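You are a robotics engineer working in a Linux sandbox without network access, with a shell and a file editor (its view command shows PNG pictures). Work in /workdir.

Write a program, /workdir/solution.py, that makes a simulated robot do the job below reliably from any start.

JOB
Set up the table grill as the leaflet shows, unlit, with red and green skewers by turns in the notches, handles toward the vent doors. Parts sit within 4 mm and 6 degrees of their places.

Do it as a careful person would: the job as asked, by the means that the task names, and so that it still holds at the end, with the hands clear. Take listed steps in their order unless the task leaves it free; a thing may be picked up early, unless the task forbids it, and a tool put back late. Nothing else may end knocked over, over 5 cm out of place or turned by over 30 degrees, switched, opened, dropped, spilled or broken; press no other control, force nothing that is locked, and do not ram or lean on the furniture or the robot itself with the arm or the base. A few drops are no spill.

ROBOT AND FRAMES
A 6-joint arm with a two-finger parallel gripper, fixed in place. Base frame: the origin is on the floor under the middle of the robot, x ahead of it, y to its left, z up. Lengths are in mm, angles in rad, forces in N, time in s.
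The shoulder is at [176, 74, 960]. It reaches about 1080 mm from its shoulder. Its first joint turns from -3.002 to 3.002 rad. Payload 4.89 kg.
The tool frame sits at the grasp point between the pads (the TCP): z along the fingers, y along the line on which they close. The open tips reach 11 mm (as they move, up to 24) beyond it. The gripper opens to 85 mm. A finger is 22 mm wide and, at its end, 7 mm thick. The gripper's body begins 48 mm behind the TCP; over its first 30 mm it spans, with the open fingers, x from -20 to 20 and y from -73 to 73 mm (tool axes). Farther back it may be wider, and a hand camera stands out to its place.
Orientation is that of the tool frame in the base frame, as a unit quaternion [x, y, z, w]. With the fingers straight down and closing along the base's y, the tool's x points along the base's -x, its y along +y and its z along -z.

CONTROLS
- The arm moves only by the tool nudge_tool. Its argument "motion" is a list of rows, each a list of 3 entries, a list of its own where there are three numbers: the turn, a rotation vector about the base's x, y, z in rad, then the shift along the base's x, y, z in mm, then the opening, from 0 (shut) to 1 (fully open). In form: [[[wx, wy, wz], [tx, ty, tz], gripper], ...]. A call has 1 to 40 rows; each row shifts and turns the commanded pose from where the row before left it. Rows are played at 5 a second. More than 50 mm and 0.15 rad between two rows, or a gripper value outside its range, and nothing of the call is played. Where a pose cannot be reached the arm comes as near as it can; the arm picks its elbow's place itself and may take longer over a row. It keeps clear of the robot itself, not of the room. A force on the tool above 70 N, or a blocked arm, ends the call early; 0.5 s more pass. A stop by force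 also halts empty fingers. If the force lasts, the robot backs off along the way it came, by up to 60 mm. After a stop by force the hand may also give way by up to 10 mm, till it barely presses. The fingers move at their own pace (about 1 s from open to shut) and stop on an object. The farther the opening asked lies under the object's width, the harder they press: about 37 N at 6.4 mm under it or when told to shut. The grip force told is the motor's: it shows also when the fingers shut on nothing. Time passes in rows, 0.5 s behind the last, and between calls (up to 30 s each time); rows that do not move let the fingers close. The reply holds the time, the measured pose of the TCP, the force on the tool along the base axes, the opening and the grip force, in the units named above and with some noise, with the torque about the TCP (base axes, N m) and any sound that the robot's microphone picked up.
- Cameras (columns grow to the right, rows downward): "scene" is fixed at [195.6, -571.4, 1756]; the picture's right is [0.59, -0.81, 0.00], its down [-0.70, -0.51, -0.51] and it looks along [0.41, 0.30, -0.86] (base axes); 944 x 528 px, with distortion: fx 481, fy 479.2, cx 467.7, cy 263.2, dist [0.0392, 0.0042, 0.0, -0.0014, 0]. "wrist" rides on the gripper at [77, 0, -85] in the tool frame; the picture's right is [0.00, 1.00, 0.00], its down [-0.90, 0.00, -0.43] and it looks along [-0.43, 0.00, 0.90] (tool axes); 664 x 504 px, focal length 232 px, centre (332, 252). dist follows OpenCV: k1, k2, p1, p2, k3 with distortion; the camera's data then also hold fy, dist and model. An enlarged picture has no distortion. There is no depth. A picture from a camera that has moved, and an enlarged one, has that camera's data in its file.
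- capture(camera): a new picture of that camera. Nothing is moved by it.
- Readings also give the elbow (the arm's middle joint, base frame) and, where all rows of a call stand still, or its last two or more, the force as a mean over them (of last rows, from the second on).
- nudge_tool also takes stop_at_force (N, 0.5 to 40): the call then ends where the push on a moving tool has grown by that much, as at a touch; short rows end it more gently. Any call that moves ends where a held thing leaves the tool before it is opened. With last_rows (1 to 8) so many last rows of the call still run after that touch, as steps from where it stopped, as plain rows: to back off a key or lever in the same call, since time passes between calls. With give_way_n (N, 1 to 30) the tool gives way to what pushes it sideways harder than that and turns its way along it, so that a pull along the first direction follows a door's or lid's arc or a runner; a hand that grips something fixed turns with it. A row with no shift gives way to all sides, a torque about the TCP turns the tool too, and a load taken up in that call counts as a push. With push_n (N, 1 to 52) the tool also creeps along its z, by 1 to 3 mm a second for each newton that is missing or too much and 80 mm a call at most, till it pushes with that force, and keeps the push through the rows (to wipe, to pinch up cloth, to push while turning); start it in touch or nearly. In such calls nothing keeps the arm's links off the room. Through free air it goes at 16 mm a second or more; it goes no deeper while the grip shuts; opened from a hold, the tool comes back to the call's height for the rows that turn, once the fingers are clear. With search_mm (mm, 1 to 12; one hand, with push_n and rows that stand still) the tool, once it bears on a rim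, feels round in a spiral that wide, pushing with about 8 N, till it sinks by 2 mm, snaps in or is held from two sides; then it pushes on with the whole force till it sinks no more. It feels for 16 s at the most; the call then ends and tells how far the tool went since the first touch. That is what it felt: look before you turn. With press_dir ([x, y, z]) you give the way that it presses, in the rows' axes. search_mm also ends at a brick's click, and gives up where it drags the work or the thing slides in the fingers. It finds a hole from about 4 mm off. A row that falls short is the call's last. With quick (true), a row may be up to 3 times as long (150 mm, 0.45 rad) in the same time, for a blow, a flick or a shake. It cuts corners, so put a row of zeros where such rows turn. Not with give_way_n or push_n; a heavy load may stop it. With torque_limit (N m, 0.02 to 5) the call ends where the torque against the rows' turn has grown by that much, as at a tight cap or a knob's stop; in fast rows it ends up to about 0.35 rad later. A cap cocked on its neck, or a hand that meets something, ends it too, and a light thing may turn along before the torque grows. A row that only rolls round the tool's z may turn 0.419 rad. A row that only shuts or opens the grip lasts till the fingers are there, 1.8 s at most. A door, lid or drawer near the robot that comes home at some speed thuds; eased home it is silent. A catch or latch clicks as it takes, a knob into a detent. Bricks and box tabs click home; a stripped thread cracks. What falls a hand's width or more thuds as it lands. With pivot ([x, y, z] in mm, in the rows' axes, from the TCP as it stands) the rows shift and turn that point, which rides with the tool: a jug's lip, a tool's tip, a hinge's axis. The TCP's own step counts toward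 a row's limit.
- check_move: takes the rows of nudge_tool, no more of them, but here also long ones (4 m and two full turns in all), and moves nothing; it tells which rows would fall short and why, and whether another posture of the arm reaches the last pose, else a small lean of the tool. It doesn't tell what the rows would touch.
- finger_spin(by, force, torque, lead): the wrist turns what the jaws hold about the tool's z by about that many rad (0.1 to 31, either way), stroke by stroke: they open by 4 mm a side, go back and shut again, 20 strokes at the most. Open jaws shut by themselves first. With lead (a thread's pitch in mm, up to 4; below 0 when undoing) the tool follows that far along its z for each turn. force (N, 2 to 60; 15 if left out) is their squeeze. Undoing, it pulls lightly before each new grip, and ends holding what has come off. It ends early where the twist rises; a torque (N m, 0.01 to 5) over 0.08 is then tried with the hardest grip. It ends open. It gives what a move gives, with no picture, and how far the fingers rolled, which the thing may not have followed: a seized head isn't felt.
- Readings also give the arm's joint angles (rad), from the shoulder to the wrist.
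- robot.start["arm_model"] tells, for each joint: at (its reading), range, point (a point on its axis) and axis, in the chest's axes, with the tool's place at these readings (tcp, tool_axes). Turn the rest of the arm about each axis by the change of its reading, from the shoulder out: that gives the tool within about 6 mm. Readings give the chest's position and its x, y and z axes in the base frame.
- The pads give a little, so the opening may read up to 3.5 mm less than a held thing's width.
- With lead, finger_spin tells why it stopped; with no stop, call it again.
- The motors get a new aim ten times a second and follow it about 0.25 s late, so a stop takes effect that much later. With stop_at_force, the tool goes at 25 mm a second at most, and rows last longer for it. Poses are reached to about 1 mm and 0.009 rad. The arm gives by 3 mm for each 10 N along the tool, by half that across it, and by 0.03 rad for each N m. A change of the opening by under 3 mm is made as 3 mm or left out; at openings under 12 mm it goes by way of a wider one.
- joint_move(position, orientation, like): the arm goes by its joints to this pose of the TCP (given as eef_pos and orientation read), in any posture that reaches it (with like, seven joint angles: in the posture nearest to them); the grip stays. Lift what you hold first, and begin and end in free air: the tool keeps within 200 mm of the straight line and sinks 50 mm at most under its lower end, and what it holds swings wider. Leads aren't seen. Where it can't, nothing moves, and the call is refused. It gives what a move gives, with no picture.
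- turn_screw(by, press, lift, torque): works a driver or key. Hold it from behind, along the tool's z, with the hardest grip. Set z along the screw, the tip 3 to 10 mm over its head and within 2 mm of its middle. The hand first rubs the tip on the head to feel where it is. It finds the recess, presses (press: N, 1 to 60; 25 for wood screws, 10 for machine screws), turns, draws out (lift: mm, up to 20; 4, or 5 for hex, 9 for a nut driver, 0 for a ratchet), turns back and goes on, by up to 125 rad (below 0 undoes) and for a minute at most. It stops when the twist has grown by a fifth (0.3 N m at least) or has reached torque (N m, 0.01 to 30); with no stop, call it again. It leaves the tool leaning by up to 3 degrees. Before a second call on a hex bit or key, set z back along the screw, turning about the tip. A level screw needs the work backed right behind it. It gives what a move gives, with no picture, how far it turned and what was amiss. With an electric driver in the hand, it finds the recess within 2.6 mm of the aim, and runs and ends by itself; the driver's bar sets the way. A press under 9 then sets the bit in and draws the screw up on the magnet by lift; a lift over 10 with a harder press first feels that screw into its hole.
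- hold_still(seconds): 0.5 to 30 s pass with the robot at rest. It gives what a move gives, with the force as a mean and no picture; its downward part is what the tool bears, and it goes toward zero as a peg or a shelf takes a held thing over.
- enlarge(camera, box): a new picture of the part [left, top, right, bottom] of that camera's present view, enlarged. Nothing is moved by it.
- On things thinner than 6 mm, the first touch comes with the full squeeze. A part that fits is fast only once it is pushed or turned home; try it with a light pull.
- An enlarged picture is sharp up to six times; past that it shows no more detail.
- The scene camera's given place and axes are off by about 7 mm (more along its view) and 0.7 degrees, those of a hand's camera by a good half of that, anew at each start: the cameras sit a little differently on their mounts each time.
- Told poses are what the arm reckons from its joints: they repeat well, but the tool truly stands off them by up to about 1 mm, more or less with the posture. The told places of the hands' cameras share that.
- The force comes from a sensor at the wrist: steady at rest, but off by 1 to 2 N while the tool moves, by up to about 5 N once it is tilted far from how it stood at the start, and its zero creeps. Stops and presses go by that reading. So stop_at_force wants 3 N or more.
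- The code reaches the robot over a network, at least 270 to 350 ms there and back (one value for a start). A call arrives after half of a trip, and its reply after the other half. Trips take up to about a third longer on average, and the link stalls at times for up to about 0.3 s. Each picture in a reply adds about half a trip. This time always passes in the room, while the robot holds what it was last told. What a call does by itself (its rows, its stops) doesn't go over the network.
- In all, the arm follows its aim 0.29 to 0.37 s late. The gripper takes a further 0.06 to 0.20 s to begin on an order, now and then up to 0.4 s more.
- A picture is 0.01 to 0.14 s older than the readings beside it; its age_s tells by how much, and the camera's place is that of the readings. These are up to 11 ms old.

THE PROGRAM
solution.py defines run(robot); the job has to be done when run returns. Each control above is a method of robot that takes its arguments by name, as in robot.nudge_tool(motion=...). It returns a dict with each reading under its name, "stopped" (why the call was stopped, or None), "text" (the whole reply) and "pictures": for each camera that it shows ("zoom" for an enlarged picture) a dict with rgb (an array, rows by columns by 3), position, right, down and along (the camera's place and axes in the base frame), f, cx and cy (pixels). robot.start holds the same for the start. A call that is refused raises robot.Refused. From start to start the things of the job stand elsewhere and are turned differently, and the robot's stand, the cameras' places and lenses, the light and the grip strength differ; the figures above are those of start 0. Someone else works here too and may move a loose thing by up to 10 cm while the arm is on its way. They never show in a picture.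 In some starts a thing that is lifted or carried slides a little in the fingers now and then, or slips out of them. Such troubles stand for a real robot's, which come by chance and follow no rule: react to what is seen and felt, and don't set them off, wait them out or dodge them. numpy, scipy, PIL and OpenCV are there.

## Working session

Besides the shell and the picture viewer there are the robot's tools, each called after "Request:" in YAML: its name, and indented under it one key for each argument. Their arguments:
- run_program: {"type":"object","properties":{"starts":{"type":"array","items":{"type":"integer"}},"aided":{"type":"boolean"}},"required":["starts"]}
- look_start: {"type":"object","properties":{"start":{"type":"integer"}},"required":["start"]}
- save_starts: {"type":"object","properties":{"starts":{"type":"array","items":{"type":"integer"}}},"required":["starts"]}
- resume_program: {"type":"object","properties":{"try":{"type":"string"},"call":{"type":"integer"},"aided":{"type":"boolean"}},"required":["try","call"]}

Start 0 reads:
clock: 0.0
eef_pos: [370.8, -238.1, 1117.1]
orientation: [0.0, 1.0, 0.002, 0.0]
contact_force: [0.0, 0.0, 0.0]
ft_torque: [0.0, 0.0, 0.0]
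gripper_width: 85.1
gripper_force: 0.1
joint angles: [-1.005, -0.297, 0.0, 1.885, 1.587, 1.569, -1.004]
elbow: [-0.9, 108.0, 1367.0]
chest position: [-0.0, -0.1, 959.9]
chest axes: [[1.0, 0.0002, 0.0], [-0.0002, 1.0, 0.0], [0.0, 0.0, 1.0]]
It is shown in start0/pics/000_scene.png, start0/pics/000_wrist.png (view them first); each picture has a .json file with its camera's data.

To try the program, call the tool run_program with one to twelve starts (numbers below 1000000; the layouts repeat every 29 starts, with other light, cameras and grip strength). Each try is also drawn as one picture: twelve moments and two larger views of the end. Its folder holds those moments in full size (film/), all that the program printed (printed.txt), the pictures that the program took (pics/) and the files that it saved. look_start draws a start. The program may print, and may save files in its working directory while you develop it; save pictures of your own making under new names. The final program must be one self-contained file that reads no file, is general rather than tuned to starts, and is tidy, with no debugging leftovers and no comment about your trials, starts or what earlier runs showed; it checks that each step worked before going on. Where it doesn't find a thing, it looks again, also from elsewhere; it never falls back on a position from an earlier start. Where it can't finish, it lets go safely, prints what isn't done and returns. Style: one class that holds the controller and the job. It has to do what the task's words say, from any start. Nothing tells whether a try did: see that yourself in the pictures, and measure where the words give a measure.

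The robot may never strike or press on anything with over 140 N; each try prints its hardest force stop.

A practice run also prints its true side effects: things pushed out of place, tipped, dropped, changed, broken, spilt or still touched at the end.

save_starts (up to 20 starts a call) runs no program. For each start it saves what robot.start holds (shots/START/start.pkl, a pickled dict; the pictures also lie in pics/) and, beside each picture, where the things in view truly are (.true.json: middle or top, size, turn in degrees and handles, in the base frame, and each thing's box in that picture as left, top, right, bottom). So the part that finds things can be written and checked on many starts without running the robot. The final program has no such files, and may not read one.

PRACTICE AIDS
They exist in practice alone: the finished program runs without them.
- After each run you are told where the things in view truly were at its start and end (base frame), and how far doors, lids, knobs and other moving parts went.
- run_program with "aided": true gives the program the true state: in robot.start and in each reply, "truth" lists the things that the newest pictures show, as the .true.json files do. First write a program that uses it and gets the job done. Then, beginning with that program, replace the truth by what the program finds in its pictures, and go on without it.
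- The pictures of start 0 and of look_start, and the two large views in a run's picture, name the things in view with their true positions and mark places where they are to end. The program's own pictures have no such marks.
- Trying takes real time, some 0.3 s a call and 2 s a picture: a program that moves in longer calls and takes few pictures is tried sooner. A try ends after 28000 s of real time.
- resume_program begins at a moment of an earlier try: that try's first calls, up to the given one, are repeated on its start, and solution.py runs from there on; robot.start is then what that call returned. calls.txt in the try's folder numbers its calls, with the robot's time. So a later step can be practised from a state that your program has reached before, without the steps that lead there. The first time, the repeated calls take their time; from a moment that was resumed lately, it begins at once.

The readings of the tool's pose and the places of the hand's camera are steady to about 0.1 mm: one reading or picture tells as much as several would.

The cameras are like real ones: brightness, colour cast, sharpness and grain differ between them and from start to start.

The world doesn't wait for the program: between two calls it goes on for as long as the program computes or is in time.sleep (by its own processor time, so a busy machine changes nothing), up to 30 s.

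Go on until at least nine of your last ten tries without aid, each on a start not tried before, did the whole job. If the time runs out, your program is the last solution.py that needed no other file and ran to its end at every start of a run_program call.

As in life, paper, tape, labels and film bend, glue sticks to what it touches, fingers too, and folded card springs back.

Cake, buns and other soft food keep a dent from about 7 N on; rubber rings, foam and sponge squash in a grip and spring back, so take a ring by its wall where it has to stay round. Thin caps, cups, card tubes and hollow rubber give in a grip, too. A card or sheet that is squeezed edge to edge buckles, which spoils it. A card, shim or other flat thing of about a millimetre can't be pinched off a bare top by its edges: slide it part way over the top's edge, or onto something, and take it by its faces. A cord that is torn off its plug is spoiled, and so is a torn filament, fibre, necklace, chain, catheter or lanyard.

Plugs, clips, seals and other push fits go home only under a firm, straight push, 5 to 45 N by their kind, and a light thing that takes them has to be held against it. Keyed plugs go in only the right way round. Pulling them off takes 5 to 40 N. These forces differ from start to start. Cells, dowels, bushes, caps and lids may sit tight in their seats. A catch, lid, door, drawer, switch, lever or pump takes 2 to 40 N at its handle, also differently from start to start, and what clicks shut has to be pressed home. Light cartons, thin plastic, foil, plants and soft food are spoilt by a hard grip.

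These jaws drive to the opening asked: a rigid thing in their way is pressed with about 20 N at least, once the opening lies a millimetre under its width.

```bash
cd /workdir; ls -laR . | head -50; cat start0/pics/*.json; nproc; free -g; python3 -c "import cv2, scipy, numpy; print(cv2.__version__, scipy.__version__, numpy.__version__)"
```

```text
.:
total 16
drwxr-xr-x  4 agent agent 4096 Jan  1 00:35 .
drwxr-xr-x 22 root  root  4096 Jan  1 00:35 ..
drwxr-xr-x  2 agent agent 4096 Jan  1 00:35 pics
drwxr-xr-x  3 agent agent 4096 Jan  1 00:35 start0

./pics:
total 8
drwxr-xr-x 2 agent agent 4096 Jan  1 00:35 .
drwxr-xr-x 4 agent agent 4096 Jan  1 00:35 ..

./start0:
total 12
drwxr-xr-x 3 agent agent 4096 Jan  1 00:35 .
drwxr-xr-x 4 agent agent 4096 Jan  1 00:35 ..
drwxr-xr-x 2 agent agent 4096 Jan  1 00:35 pics

./start0/pics:
total 1144
drwxr-xr-x 2 agent agent   4096 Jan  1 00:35 .
drwxr-xr-x 3 agent agent   4096 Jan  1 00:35 ..
-rw-r--r-- 1 agent agent    270 Jan  1  1970 000_scene.json
-rw-r--r-- 1 agent agent 641682 Jan  1  1970 000_scene.png
-rw-r--r-- 1 agent agent    193 Jan  1  1970 000_wrist.json
-rw-r--r-- 1 agent agent 510100 Jan  1  1970 000_wrist.png
{"position": [195.6, -571.4, 1756.0], "right": [0.5857, -0.8106, 0.0], "down": [-0.6992, -0.5052, -0.5058], "along": [0.41, 0.2962, -0.8627], "f": 481.0, "cx": 467.7, "cy": 263.2, "fy": 479.2, "dist": [0.0392, 0.0042, 0.0, -0.0014, 0], "model": "radial", "age_s": 0.043}{"position": [294.1, -239.3, 1202.8], "right": [0.0005, 1.0, 0.0027], "down": [0.9025, -0.0015, 0.4306], "along": [0.4306, 0.0023, -0.9025], "f": 231.6, "cx": 332.0, "cy": 252.0, "age_s": 0.03}2
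               total        used        free      shared  buff/cache   available
Mem:               3           0           3           0           0           3
Swap:              0           0           0
4.12.0 1.16.1 2.3.5
```

View /workdir/start0/pics/000_scene.png

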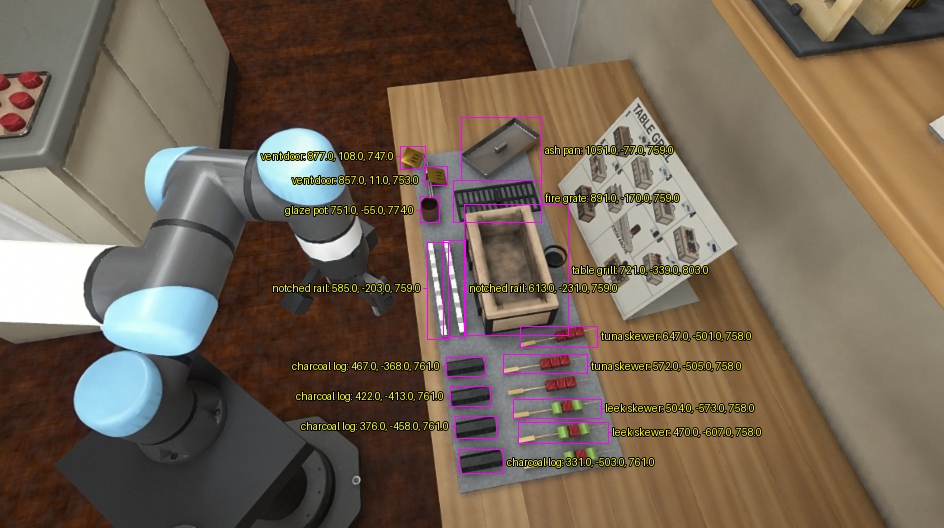

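View /workdir/start0/pics/000_wrist.png

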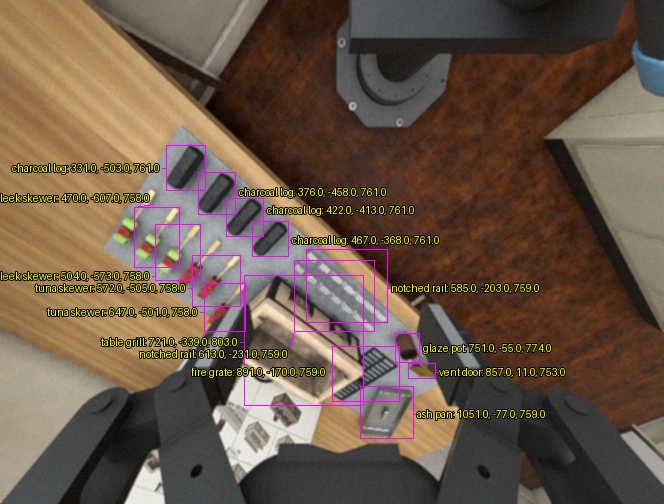

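Request:
save_starts:
  starts: [0,1,2,3,4,5,6,7,8,9,10,11,12,13,14]

```text
shots/0: start.pkl, pics/000_scene.true.json, pics/000_wrist.true.json
shots/1: start.pkl, pics/000_scene.true.json, pics/000_wrist.true.json
shots/2: start.pkl, pics/000_scene.true.json, pics/000_wrist.true.json
shots/3: start.pkl, pics/000_scene.true.json, pics/000_wrist.true.json
shots/4: start.pkl, pics/000_scene.true.json, pics/000_wrist.true.json
shots/5: start.pkl, pics/000_scene.true.json, pics/000_wrist.true.json
shots/6: start.pkl, pics/000_scene.true.json, pics/000_wrist.true.json
shots/7: start.pkl, pics/000_scene.true.json, pics/000_wrist.true.json
shots/8: start.pkl, pics/000_scene.true.json, pics/000_wrist.true.json
shots/9: start.pkl, pics/000_scene.true.json, pics/000_wrist.true.json
shots/10: start.pkl, pics/000_scene.true.json, pics/000_wrist.true.json
shots/11: start.pkl, pics/000_scene.true.json, pics/000_wrist.true.json
shots/12: start.pkl, pics/000_scene.true.json, pics/000_wrist.true.json
shots/13: start.pkl, pics/000_scene.true.json, pics/000_wrist.true.json
shots/14: start.pkl, pics/000_scene.true.json, pics/000_wrist.true.json
```

```bash
cd /workdir; ls -R . | head -60
```

```text
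.:
pics
shots
start0

./pics:

./shots:
0
1
10
11
12
13
14
2
3
4
5
6
7
8
9

./shots/0:
pics
start.pkl

./shots/0/pics:
000_scene.json
000_scene.png
000_scene.true.json
000_wrist.json
000_wrist.png
000_wrist.true.json

./shots/1:
pics
start.pkl

./shots/1/pics:
000_scene.json
000_scene.png
000_scene.true.json
000_wrist.json
000_wrist.png
000_wrist.true.json

./shots/10:
pics
start.pkl

./shots/10/pics:
000_scene.json
000_scene.png
000_scene.true.json
000_wrist.json
000_wrist.png
000_wrist.true.json
```

```bash
cd /workdir; cat shots/0/pics/000_scene.true.json; echo; python3 -c "
import pickle
d=pickle.load(open('shots/0/start.pkl','rb'))
for k,v in d.items():
    if k!='pictures': print(k, v)
for k,v in d['pictures'].items(): print(k,{a:b for a,b in v.items() if a!='rgb'})
"
```

```text
{"time_s": 0.0, "things": [{"name": "table grill", "centre": [721.0, -339.0, 803.0], "size": [270.0, 222.0, 110.0], "yaw": -135.0, "tilt": 0, "foot_top_z": [748.0, 858.0], "box": [464, 204, 568, 335]}, {"name": "ash pan", "centre": [1051.0, -77.0, 759.0], "size": [218.0, 104.0, 22.0], "yaw": 168.0, "tilt": 0, "foot_top_z": [748.0, 770.0], "box": [461, 117, 541, 180]}, {"name": "fire grate", "centre": [891.0, -170.0, 759.0], "size": [218.0, 104.0, 23.0], "yaw": -45.0, "tilt": 0, "foot_top_z": [748.0, 771.0], "box": [453, 180, 541, 222]}, {"name": "glaze pot", "centre": [751.0, -55.0, 774.0], "size": [46.0, 46.0, 52.0], "yaw": -132.0, "tilt": 0, "foot_top_z": [748.0, 800.0], "box": [420, 196, 439, 222]}, {"name": "charcoal log", "centre": [467.0, -368.0, 761.0], "size": [27.0, 31.0, 80.0], "yaw": 177.0, "tilt": 90, "foot_top_z": [748.0, 775.0], "box": [446, 357, 485, 376]}, {"name": "charcoal log", "centre": [422.0, -413.0, 761.0], "size": [27.0, 31.0, 80.0], "yaw": 177.0, "tilt": 90, "foot_top_z":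 [748.0, 775.0], "box": [450, 386, 490, 406]}, {"name": "charcoal log", "centre": [376.0, -458.0, 761.0], "size": [27.0, 31.0, 80.0], "yaw": 177.0, "tilt": 90, "foot_top_z": [748.0, 775.0], "box": [455, 416, 496, 438]}, {"name": "charcoal log", "centre": [331.0, -503.0, 761.0], "size": [27.0, 31.0, 80.0], "yaw": 177.0, "tilt": 90, "foot_top_z": [748.0, 775.0], "box": [459, 449, 503, 473]}, {"name": "vent door", "centre": [877.0, 108.0, 747.0], "size": [56.0, 23.0, 54.0], "yaw": -161.0, "tilt": 73, "foot_top_z": [728.0, 766.0], "box": [400, 146, 425, 169]}, {"name": "vent door", "centre": [857.0, 11.0, 753.0], "size": [56.0, 23.0, 54.0], "yaw": -135.0, "tilt": 61, "foot_top_z": [730.0, 776.0], "box": [425, 166, 447, 185]}, {"name": "notched rail", "centre": [585.0, -203.0, 759.0], "size": [248.0, 12.0, 22.0], "yaw": -135.0, "tilt": 0, "foot_top_z": [748.0, 770.0], "box": [427, 242, 448, 339]}, {"name": "notched rail", "centre": [613.0, -231.0, 759.0], "size": [248.0, 12.0, 22.0], "yaw": -135.0, "tilt": 0, "foot_top_z": [748.0, 770.0], "box": [443, 240, 465, 336]}, {"name": "tuna skewer", "centre": [647.0, -501.0, 758.0], "size": [21.0, 184.0, 20.0], "yaw": -131.0, "tilt": 0, "foot_top_z": [748.0, 768.0], "box": [520, 326, 597, 347]}, {"name": "leek skewer", "centre": [504.0, -573.0, 758.0], "size": [21.0, 184.0, 20.0], "yaw": -135.0, "tilt": 0, "foot_top_z": [748.0, 768.0], "box": [513, 399, 601, 418]}, {"name": "tuna skewer", "centre": [572.0, -505.0, 758.0], "size": [21.0, 184.0, 20.0], "yaw": -135.0, "tilt": 0, "foot_top_z": [748.0, 768.0], "box": [503, 354, 587, 373]}, {"name": "leek skewer", "centre": [470.0, -607.0, 758.0], "size": [21.0, 184.0, 20.0], "yaw": -135.0, "tilt": 0, "foot_top_z": [748.0, 768.0], "box": [518, 422, 608, 443]}]}
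stopped None
text clock: 0.0
eef_pos: [370.8, -238.1, 1117.1]
orientation: [0.0, 1.0, 0.002, 0.0]
contact_force: [0.0, 0.0, 0.0]
ft_torque: [0.0, 0.0, 0.0]
gripper_width: 85.1
gripper_force: 0.1
joint angles: [-1.005, -0.297, 0.0, 1.885, 1.587, 1.569, -1.004]
elbow: [-0.9, 108.0, 1367.0]
chest position: [-0.0, -0.1, 959.9]
chest axes: [[1.0, 0.0002, 0.0], [-0.0002, 1.0, 0.0], [0.0, 0.0, 1.0]]
clock 0.0
eef_pos [370.8, -238.1, 1117.1]
orientation [0.0, 1.0, 0.002, 0.0]
contact_force [0.0, 0.0, 0.0]
ft_torque [0.0, 0.0, 0.0]
gripper_width 85.1
gripper_force 0.1
joint angles [-1.005, -0.297, 0.0, 1.885, 1.587, 1.569, -1.004]
elbow [-0.9, 108.0, 1367.0]
chest position [-0.0, -0.1, 959.9]
chest axes [[1.0, 0.0002, 0.0], [-0.0002, 1.0, 0.0], [0.0, 0.0, 1.0]]
arm_model {'at': [-1.00496, -0.29601, 0.0, 1.88496, 1.58668, 1.5687, -1.00426], 'range': [[-2.96706, 2.96706], [-1.65806, 1.95477], [0.0, 0.0], [0.03491, 2.86234], [-1.15192, 4.76475], [-2.96706, 2.96706], [-3.05433, 3.05433]], 'point': [[60.0, 0.0, 0.0], [176.5, 74.0, 0.0], [176.5, 74.0, 0.0], [-0.5, 108.4, 406.5], [209.6, -222.5, 399.4], [316.8, -154.4, 399.4], [370.4, -238.5, 299.2]], 'axis': [[0.0, 0.0, 1.0], [0.8442, 0.5361, 0.0], [0.0, 0.0, 0.0], [0.8442, 0.5361, 0.0], [-0.8442, -0.5361, 0.0], [-0.5361, 0.8442, 0.0022], [0.0006, 0.003, -1.0]], 'slides': [False, False, False, False, False, False, False], 'tcp': [370.5, -238.1, 157.1], 'tool_axes': [[-1.0, 0.0008, -0.0006], [0.0008, 1.0, 0.003], [0.0006, 0.003, -1.0]]}
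scene {'position': array([ 195.6, -571.4, 1756. ]), 'right': array([ 0.5857, -0.8106,  0.    ]), 'down': array([-0.6992, -0.5052, -0.5058]), 'along': array([ 0.41  ,  0.2962, -0.8627]), 'f': 481.0, 'cx': 467.7, 'cy': 263.2, 'fy': 479.2, 'dist': array([ 0.0392,  0.0042,  0.    , -0.0014,  0.    ]), 'model': 'radial', 'age_s': 0.043}
wrist {'position': array([ 294.1, -239.3, 1202.8]), 'right': array([5.0e-04, 1.0e+00, 2.7e-03]), 'down': array([ 0.9025, -0.0015,  0.4306]), 'along': array([ 0.4306,  0.0023, -0.9025]), 'f': 231.6, 'cx': 332.0, 'cy': 252.0, 'age_s': 0.03}
```

```bash
cd /workdir; cat > solution.py <<'E'
def run(robot):
    for box in ([550,90,750,320],[580,90,700,200],[560,150,680,260],[620,150,740,260],[600,210,720,320],[390,110,560,240],[420,190,580,350],[430,310,630,500]):
        r=robot.enlarge(camera="scene",box=box)
        print(r["text"])
        print({k:v for k,v in r["pictures"]["zoom"].items() if k!="rgb"}, r["pictures"]["zoom"]["rgb"].shape)
E
```

```text
(no output)
```

Request:
run_program:
  starts: [0]
  aided: true

```text
start 0: the program ran to its end; ended at 4 s after 8 calls; force stops 0; side effects: none; picture: runs/002_start0/film.png
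truly, at the start (base frame, mm): table grill middle [721.0, -339.0, 803.0], turned -135.0 degrees; ash pan middle [1051.0, -77.0, 759.0], turned 168.0 degrees; fire grate middle [891.0, -170.0, 759.0], turned -45.0 degrees; glaze pot middle [751.0, -55.0, 774.0], turned -132.0 degrees; charcoal log middle [467.0, -368.0, 761.0], turned 177.0 degrees; charcoal log middle [422.0, -413.0, 761.0], turned 177.0 degrees; charcoal log middle [376.0, -458.0, 761.0], turned 177.0 degrees; charcoal log middle [331.0, -503.0, 761.0], turned 177.0 degrees; vent door middle [877.0, 108.0, 747.0], turned -161.0 degrees; vent door middle [857.0, 11.0, 753.0], turned -135.0 degrees; notched rail middle [585.0, -203.0, 759.0], turned -135.0 degrees; notched rail middle [613.0, -231.0, 759.0], turned -135.0 degrees; tuna skewer middle [647.0, -501.0, 758.0], turned -131.0 degrees; leek skewer middle [504.0, -573.0, 758.0], turned -135.0 degrees; tuna skewer middle [572.0, -505.0, 758.0], turned -135.0 degrees; leek skewer middle [470.0, -607.0, 758.0], turned -135.0 degrees
truly, at the end (base frame, mm): table grill middle [721.0, -339.0, 803.0], turned -135.0 degrees; ash pan middle [1051.0, -77.0, 759.0], turned 168.0 degrees; fire grate middle [891.0, -170.0, 759.0], turned -45.0 degrees; glaze pot middle [751.0, -55.0, 774.0], turned -132.0 degrees; charcoal log middle [467.0, -368.0, 761.0], turned 177.0 degrees; charcoal log middle [422.0, -413.0, 761.0], turned 177.0 degrees; charcoal log middle [376.0, -458.0, 761.0], turned 177.0 degrees; charcoal log middle [331.0, -503.0, 761.0], turned 177.0 degrees; vent door middle [877.0, 108.0, 747.0], turned -161.0 degrees; vent door middle [857.0, 11.0, 753.0], turned -135.0 degrees; notched rail middle [585.0, -203.0, 759.0],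 turned -135.0 degrees; notched rail middle [613.0, -231.0, 759.0], turned -135.0 degrees; tuna skewer middle [647.0, -501.0, 758.0], turned -131.0 degrees; leek skewer middle [504.0, -573.0, 758.0], turned -135.0 degrees; tuna skewer middle [572.0, -505.0, 758.0], turned -135.0 degrees; leek skewer middle [470.0, -607.0, 758.0], turned -135.0 degrees
2.28 times; it has an f, cx and cy of its own
{'position': array([ 195.6, -571.4, 1756. ]), 'right': array([ 0.5857, -0.8106,  0.    ]), 'down': array([-0.6992, -0.5052, -0.5058]), 'along': array([ 0.41  ,  0.2962, -0.8627]), 'f': 1094.9, 'cx': 61.1, 'cy': 393.3, 'age_s': 0.101} (523, 944, 3)
4.77 times; it has an f, cx and cy of its own
{'position': array([ 195.6, -571.4, 1756. ]), 'right': array([ 0.5857, -0.8106,  0.    ]), 'down': array([-0.6992, -0.5052, -0.5058]), 'along': array([ 0.41  ,  0.2962, -0.8627]), 'f': 2292.0, 'cx': -343.4, 'cy': 822.7, 'age_s': 0.07} (523, 944, 3)
4.75 times; it has an f, cx and cy of its own
{'position': array([ 195.6, -571.4, 1756. ]), 'right': array([ 0.5857, -0.8106,  0.    ]), 'down': array([-0.6992, -0.5052, -0.5058]), 'along': array([ 0.41  ,  0.2962, -0.8627]), 'f': 2287.0, 'cx': -248.8, 'cy': 538.2, 'age_s': 0.086} (523, 944, 3)
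4.76 times; it has an f, cx and cy of its own
{'position': array([ 195.6, -571.4, 1756. ]), 'right': array([ 0.5857, -0.8106,  0.    ]), 'down': array([-0.6992, -0.5052, -0.5058]), 'along': array([ 0.41  ,  0.2962, -0.8627]), 'f': 2290.3, 'cx': -530.8, 'cy': 537.9, 'age_s': 0.045} (523, 944, 3)
4.75 times; it has an f, cx and cy of its own
{'position': array([ 195.6, -571.4, 1756. ]), 'right': array([ 0.5857, -0.8106,  0.    ]), 'down': array([-0.6992, -0.5052, -0.5058]), 'along': array([ 0.41  ,  0.2962, -0.8627]), 'f': 2285.3, 'cx': -435.8, 'cy': 252.8, 'age_s': 0.09} (523, 944, 3)
4.03 times; it has an f, cx and cy of its own
{'position': array([ 195.6, -571.4, 1756. ]), 'right': array([ 0.5857, -0.8106,  0.    ]), 'down': array([-0.6992, -0.5052, -0.5058]), 'along': array([ 0.41  ,  0.2962, -0.8627]), 'f': 1936.3, 'cx': 442.3, 'cy': 616.4, 'age_s': 0.07} (523, 944, 3)
3.26 times; it has an f, cx and cy of its own
{'position': array([ 195.6, -571.4, 1756. ]), 'right': array([ 0.5857, -0.8106,  0.    ]), 'down': array([-0.6992, -0.5052, -0.5058]), 'along': array([ 0.41  ,  0.2962, -0.8627]), 'f': 1568.4, 'cx': 366.7, 'cy': 239.2, 'age_s': 0.05} (523, 944, 3)
2.77 times; it has an f, cx and cy of its own
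{'position': array([ 195.6, -571.4, 1756. ]), 'right': array([ 0.5857, -0.8106,  0.    ]), 'down': array([-0.6992, -0.5052, -0.5058]), 'along': array([ 0.41  ,  0.2962, -0.8627]), 'f': 1334.2, 'cx': 299.8, 'cy': -129.8, 'age_s': 0.095} (523, 944, 3)
```

```bash
cd /workdir; ls -R runs/002_start0 | head -60
```

```text
runs/002_start0:
calls.txt
film
film.png
pics
printed.txt
solution.py

runs/002_start0/film:
00_0s.png
01_0s.png
02_0s.png
03_0s.png
04_0s.png
05_0s.png
06_4s.png
07_4s.png
08_4s.png
09_4s.png
10_4s.png
11_4s.png

runs/002_start0/pics:
000_scene.json
000_scene.png
000_wrist.json
000_wrist.png
001_zoom.json
001_zoom.png
002_zoom.json
002_zoom.png
003_zoom.json
003_zoom.png
004_zoom.json
004_zoom.png
005_zoom.json
005_zoom.png
006_zoom.json
006_zoom.png
007_zoom.json
007_zoom.png
008_zoom.json
008_zoom.png
```

View /workdir/runs/002_start0/film.png

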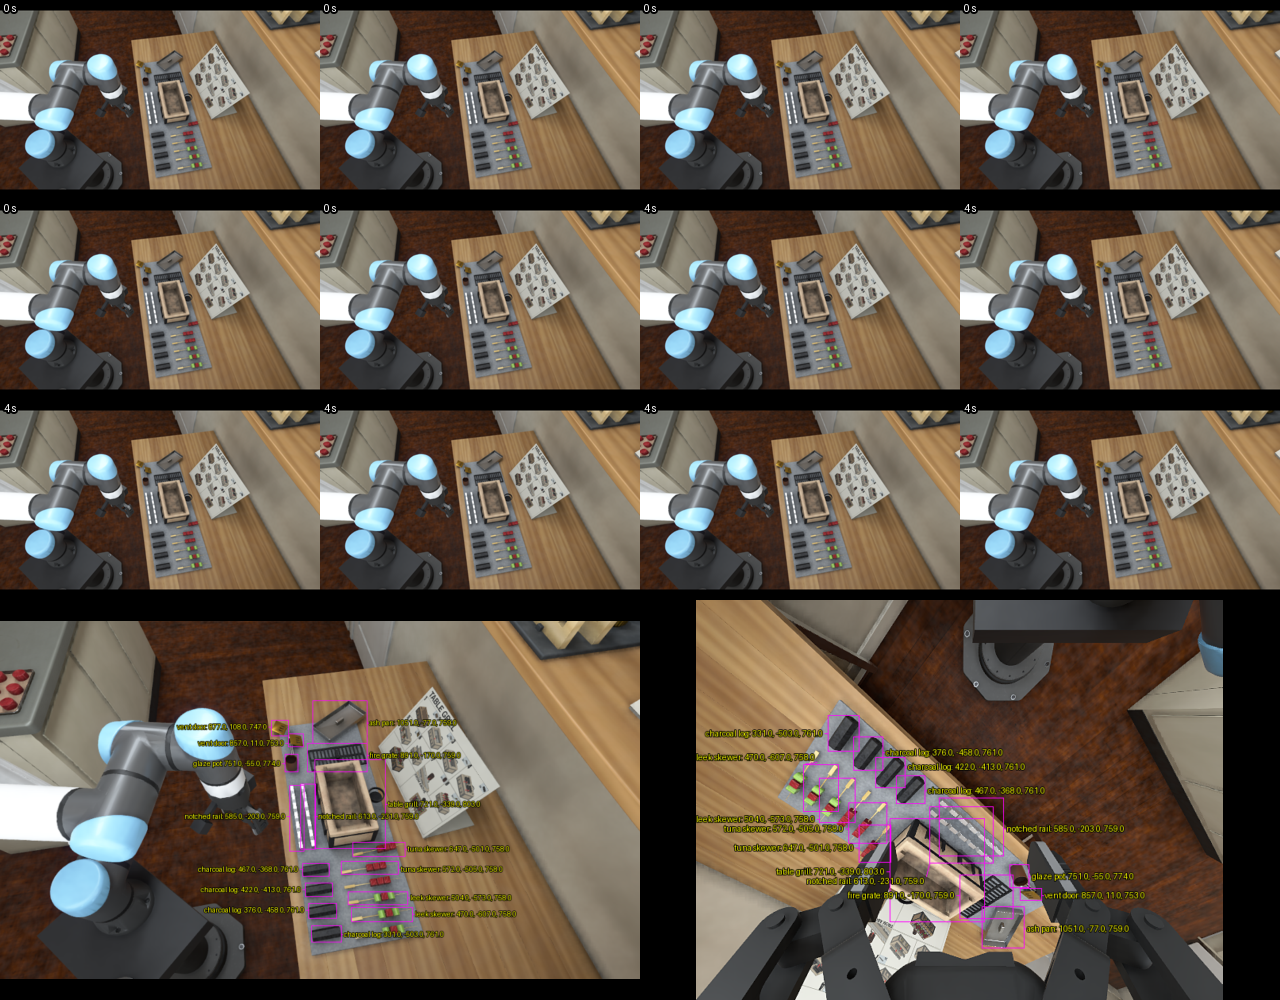

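View /workdir/runs/002_start0/pics/001_zoom.png

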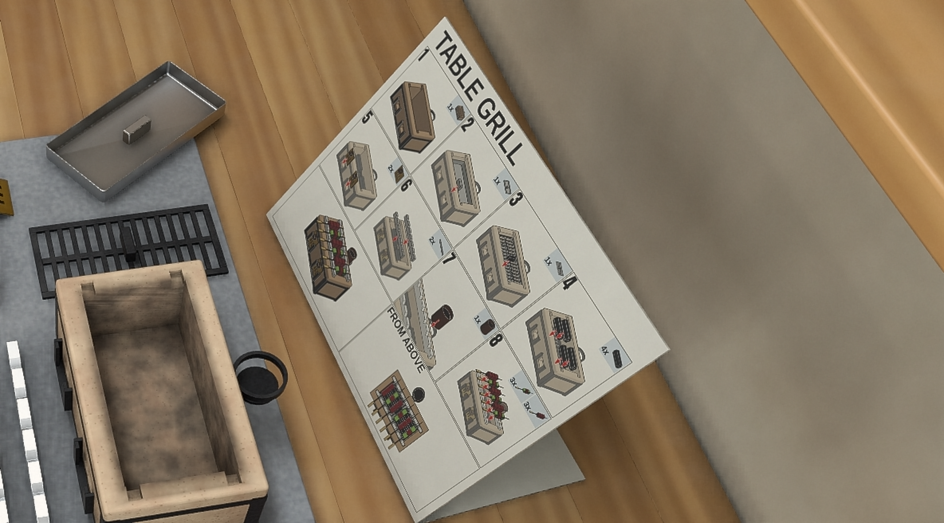

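View /workdir/runs/002_start0/pics/006_zoom.png

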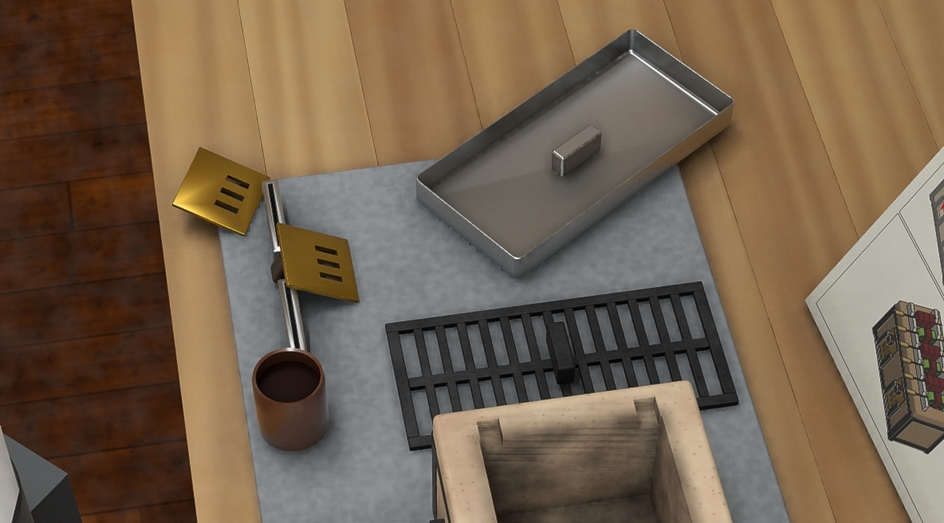

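View /workdir/runs/002_start0/pics/007_zoom.png

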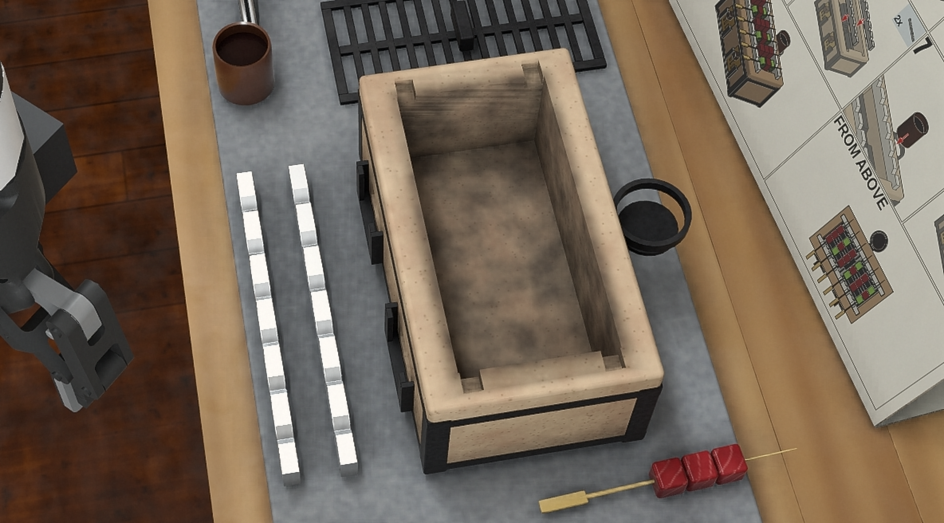

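View /workdir/runs/002_start0/pics/008_zoom.png

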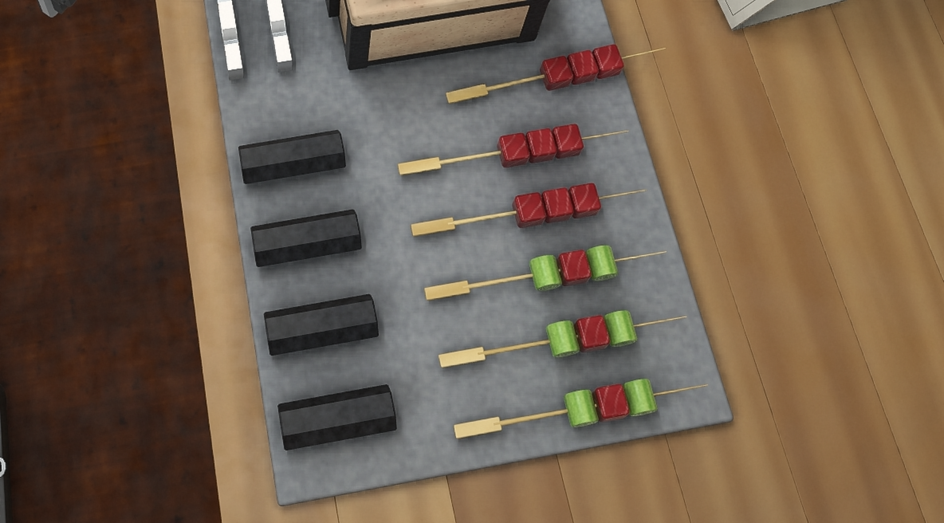

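```bash
cd /workdir; mkdir -p tmp; cat > tmp/rect.py <<'E'
import cv2, json, numpy as np
def cam(n):
    return json.load(open(f'runs/002_start0/pics/{n}.json'))
c0=cam('001_zoom')
src=np.float32([[445,17],[668,350],[416,522],[266,216]])
W,H=1680,1188
Hm=cv2.getPerspectiveTransform(src,np.float32([[0,0],[W,0],[W,H],[0,H]]))
out=cv2.warpPerspective(cv2.imread('runs/002_start0/pics/001_zoom.png'),Hm,(W,H),flags=cv2.INTER_CUBIC)
K=lambda c:np.array([[c['f'],0,c['cx']],[0,c['f'],c['cy']],[0,0,1]])
for n in ['002','003','004','005']:
    c=cam(n+'_zoom'); im=cv2.imread(f'runs/002_start0/pics/{n}_zoom.png')
    M=Hm@K(c0)@np.linalg.inv(K(c))
    w=cv2.warpPerspective(im,M,(W,H),flags=cv2.INTER_CUBIC)
    m=cv2.erode(cv2.warpPerspective(np.ones(im.shape[:2],np.uint8),M,(W,H)),np.ones((9,9)))>0
    out[m]=w[m]
cv2.imwrite('tmp/leaflet.png',out)
ims=[cv2.imread(f'shots/{i}/pics/000_scene.png') for i in range(15)]
for k in range(2):
    sel=ims[1+6*k:7+6*k]
    cv2.imwrite(f'tmp/m{k}.png',np.vstack([np.hstack(sel[i:i+2]) for i in (0,2,4)]))
E
python3 tmp/rect.py
```

```text
(no output)
```

View /workdir/tmp/leaflet.png

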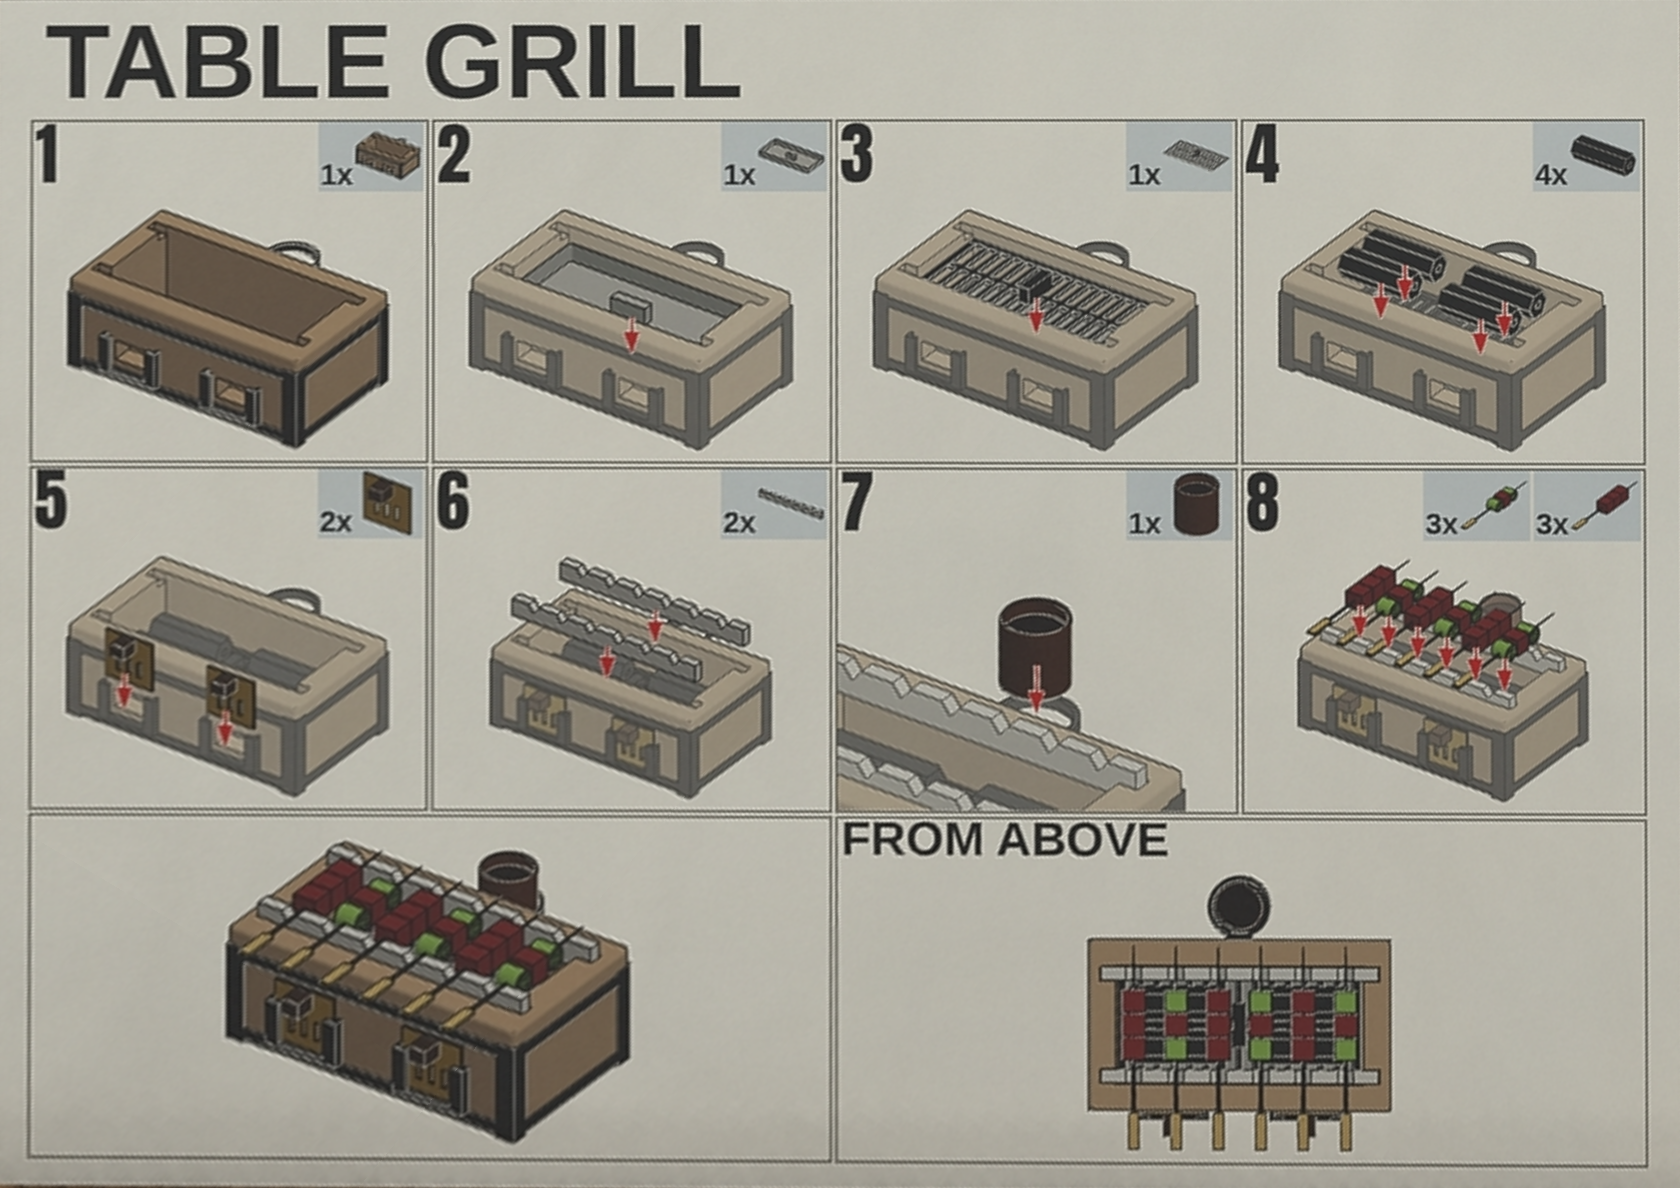

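View /workdir/tmp/m0.png

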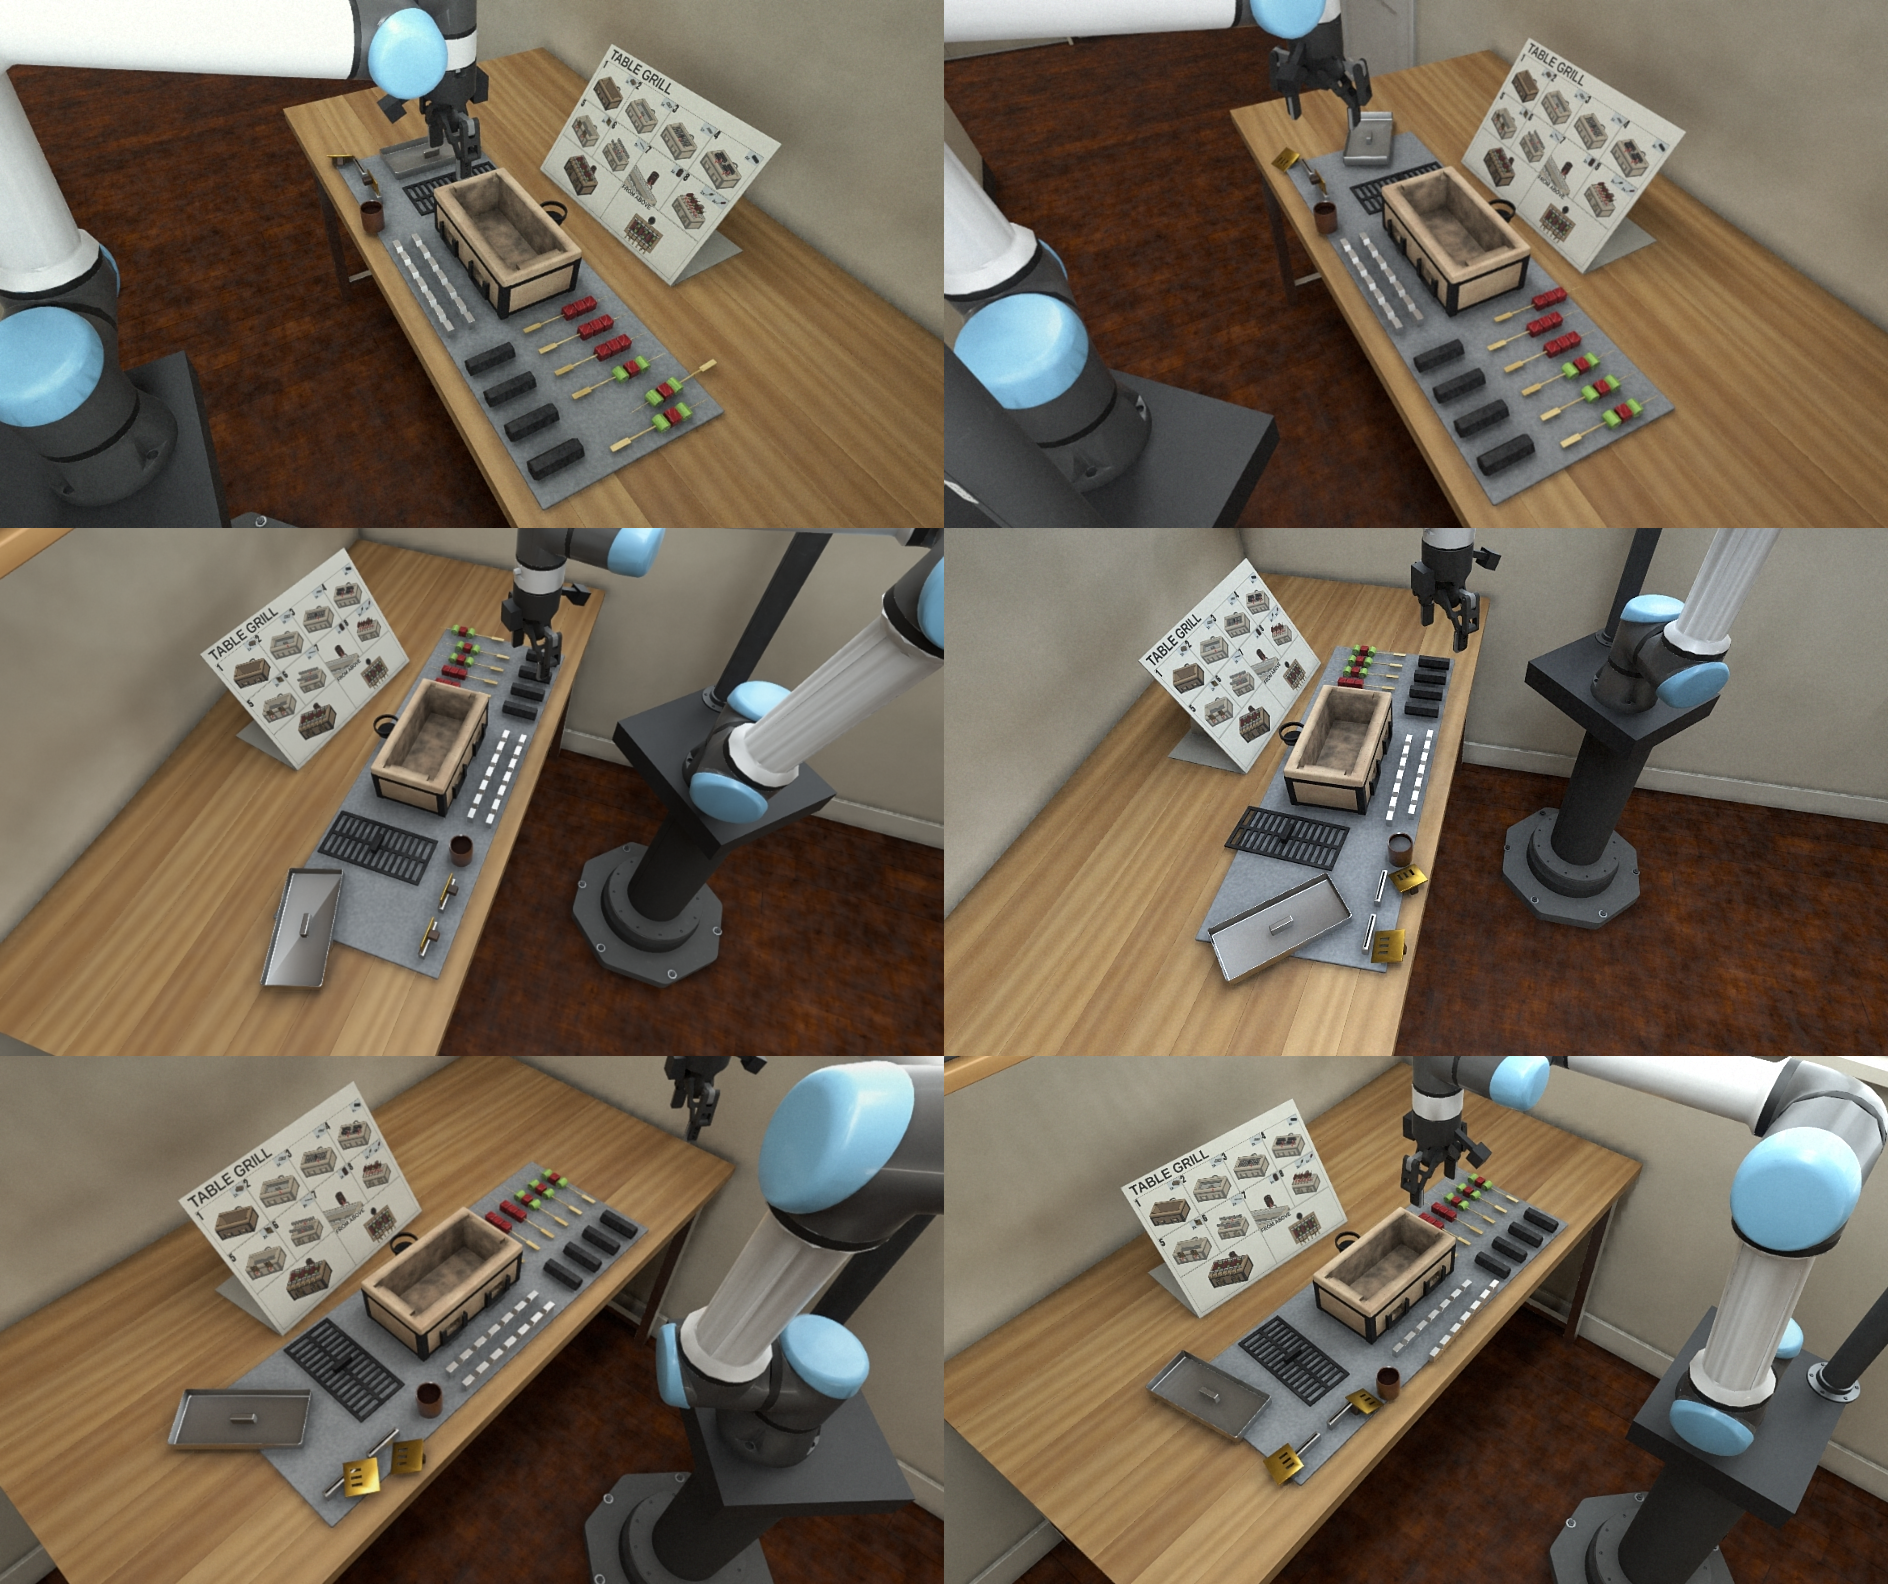

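Request:
save_starts:
  starts: [15,16,17,18]

```text
shots/15: start.pkl, pics/000_scene.true.json, pics/000_wrist.true.json
shots/16: start.pkl, pics/000_scene.true.json, pics/000_wrist.true.json
shots/17: start.pkl, pics/000_scene.true.json, pics/000_wrist.true.json
shots/18: start.pkl, pics/000_scene.true.json, pics/000_wrist.true.json
```

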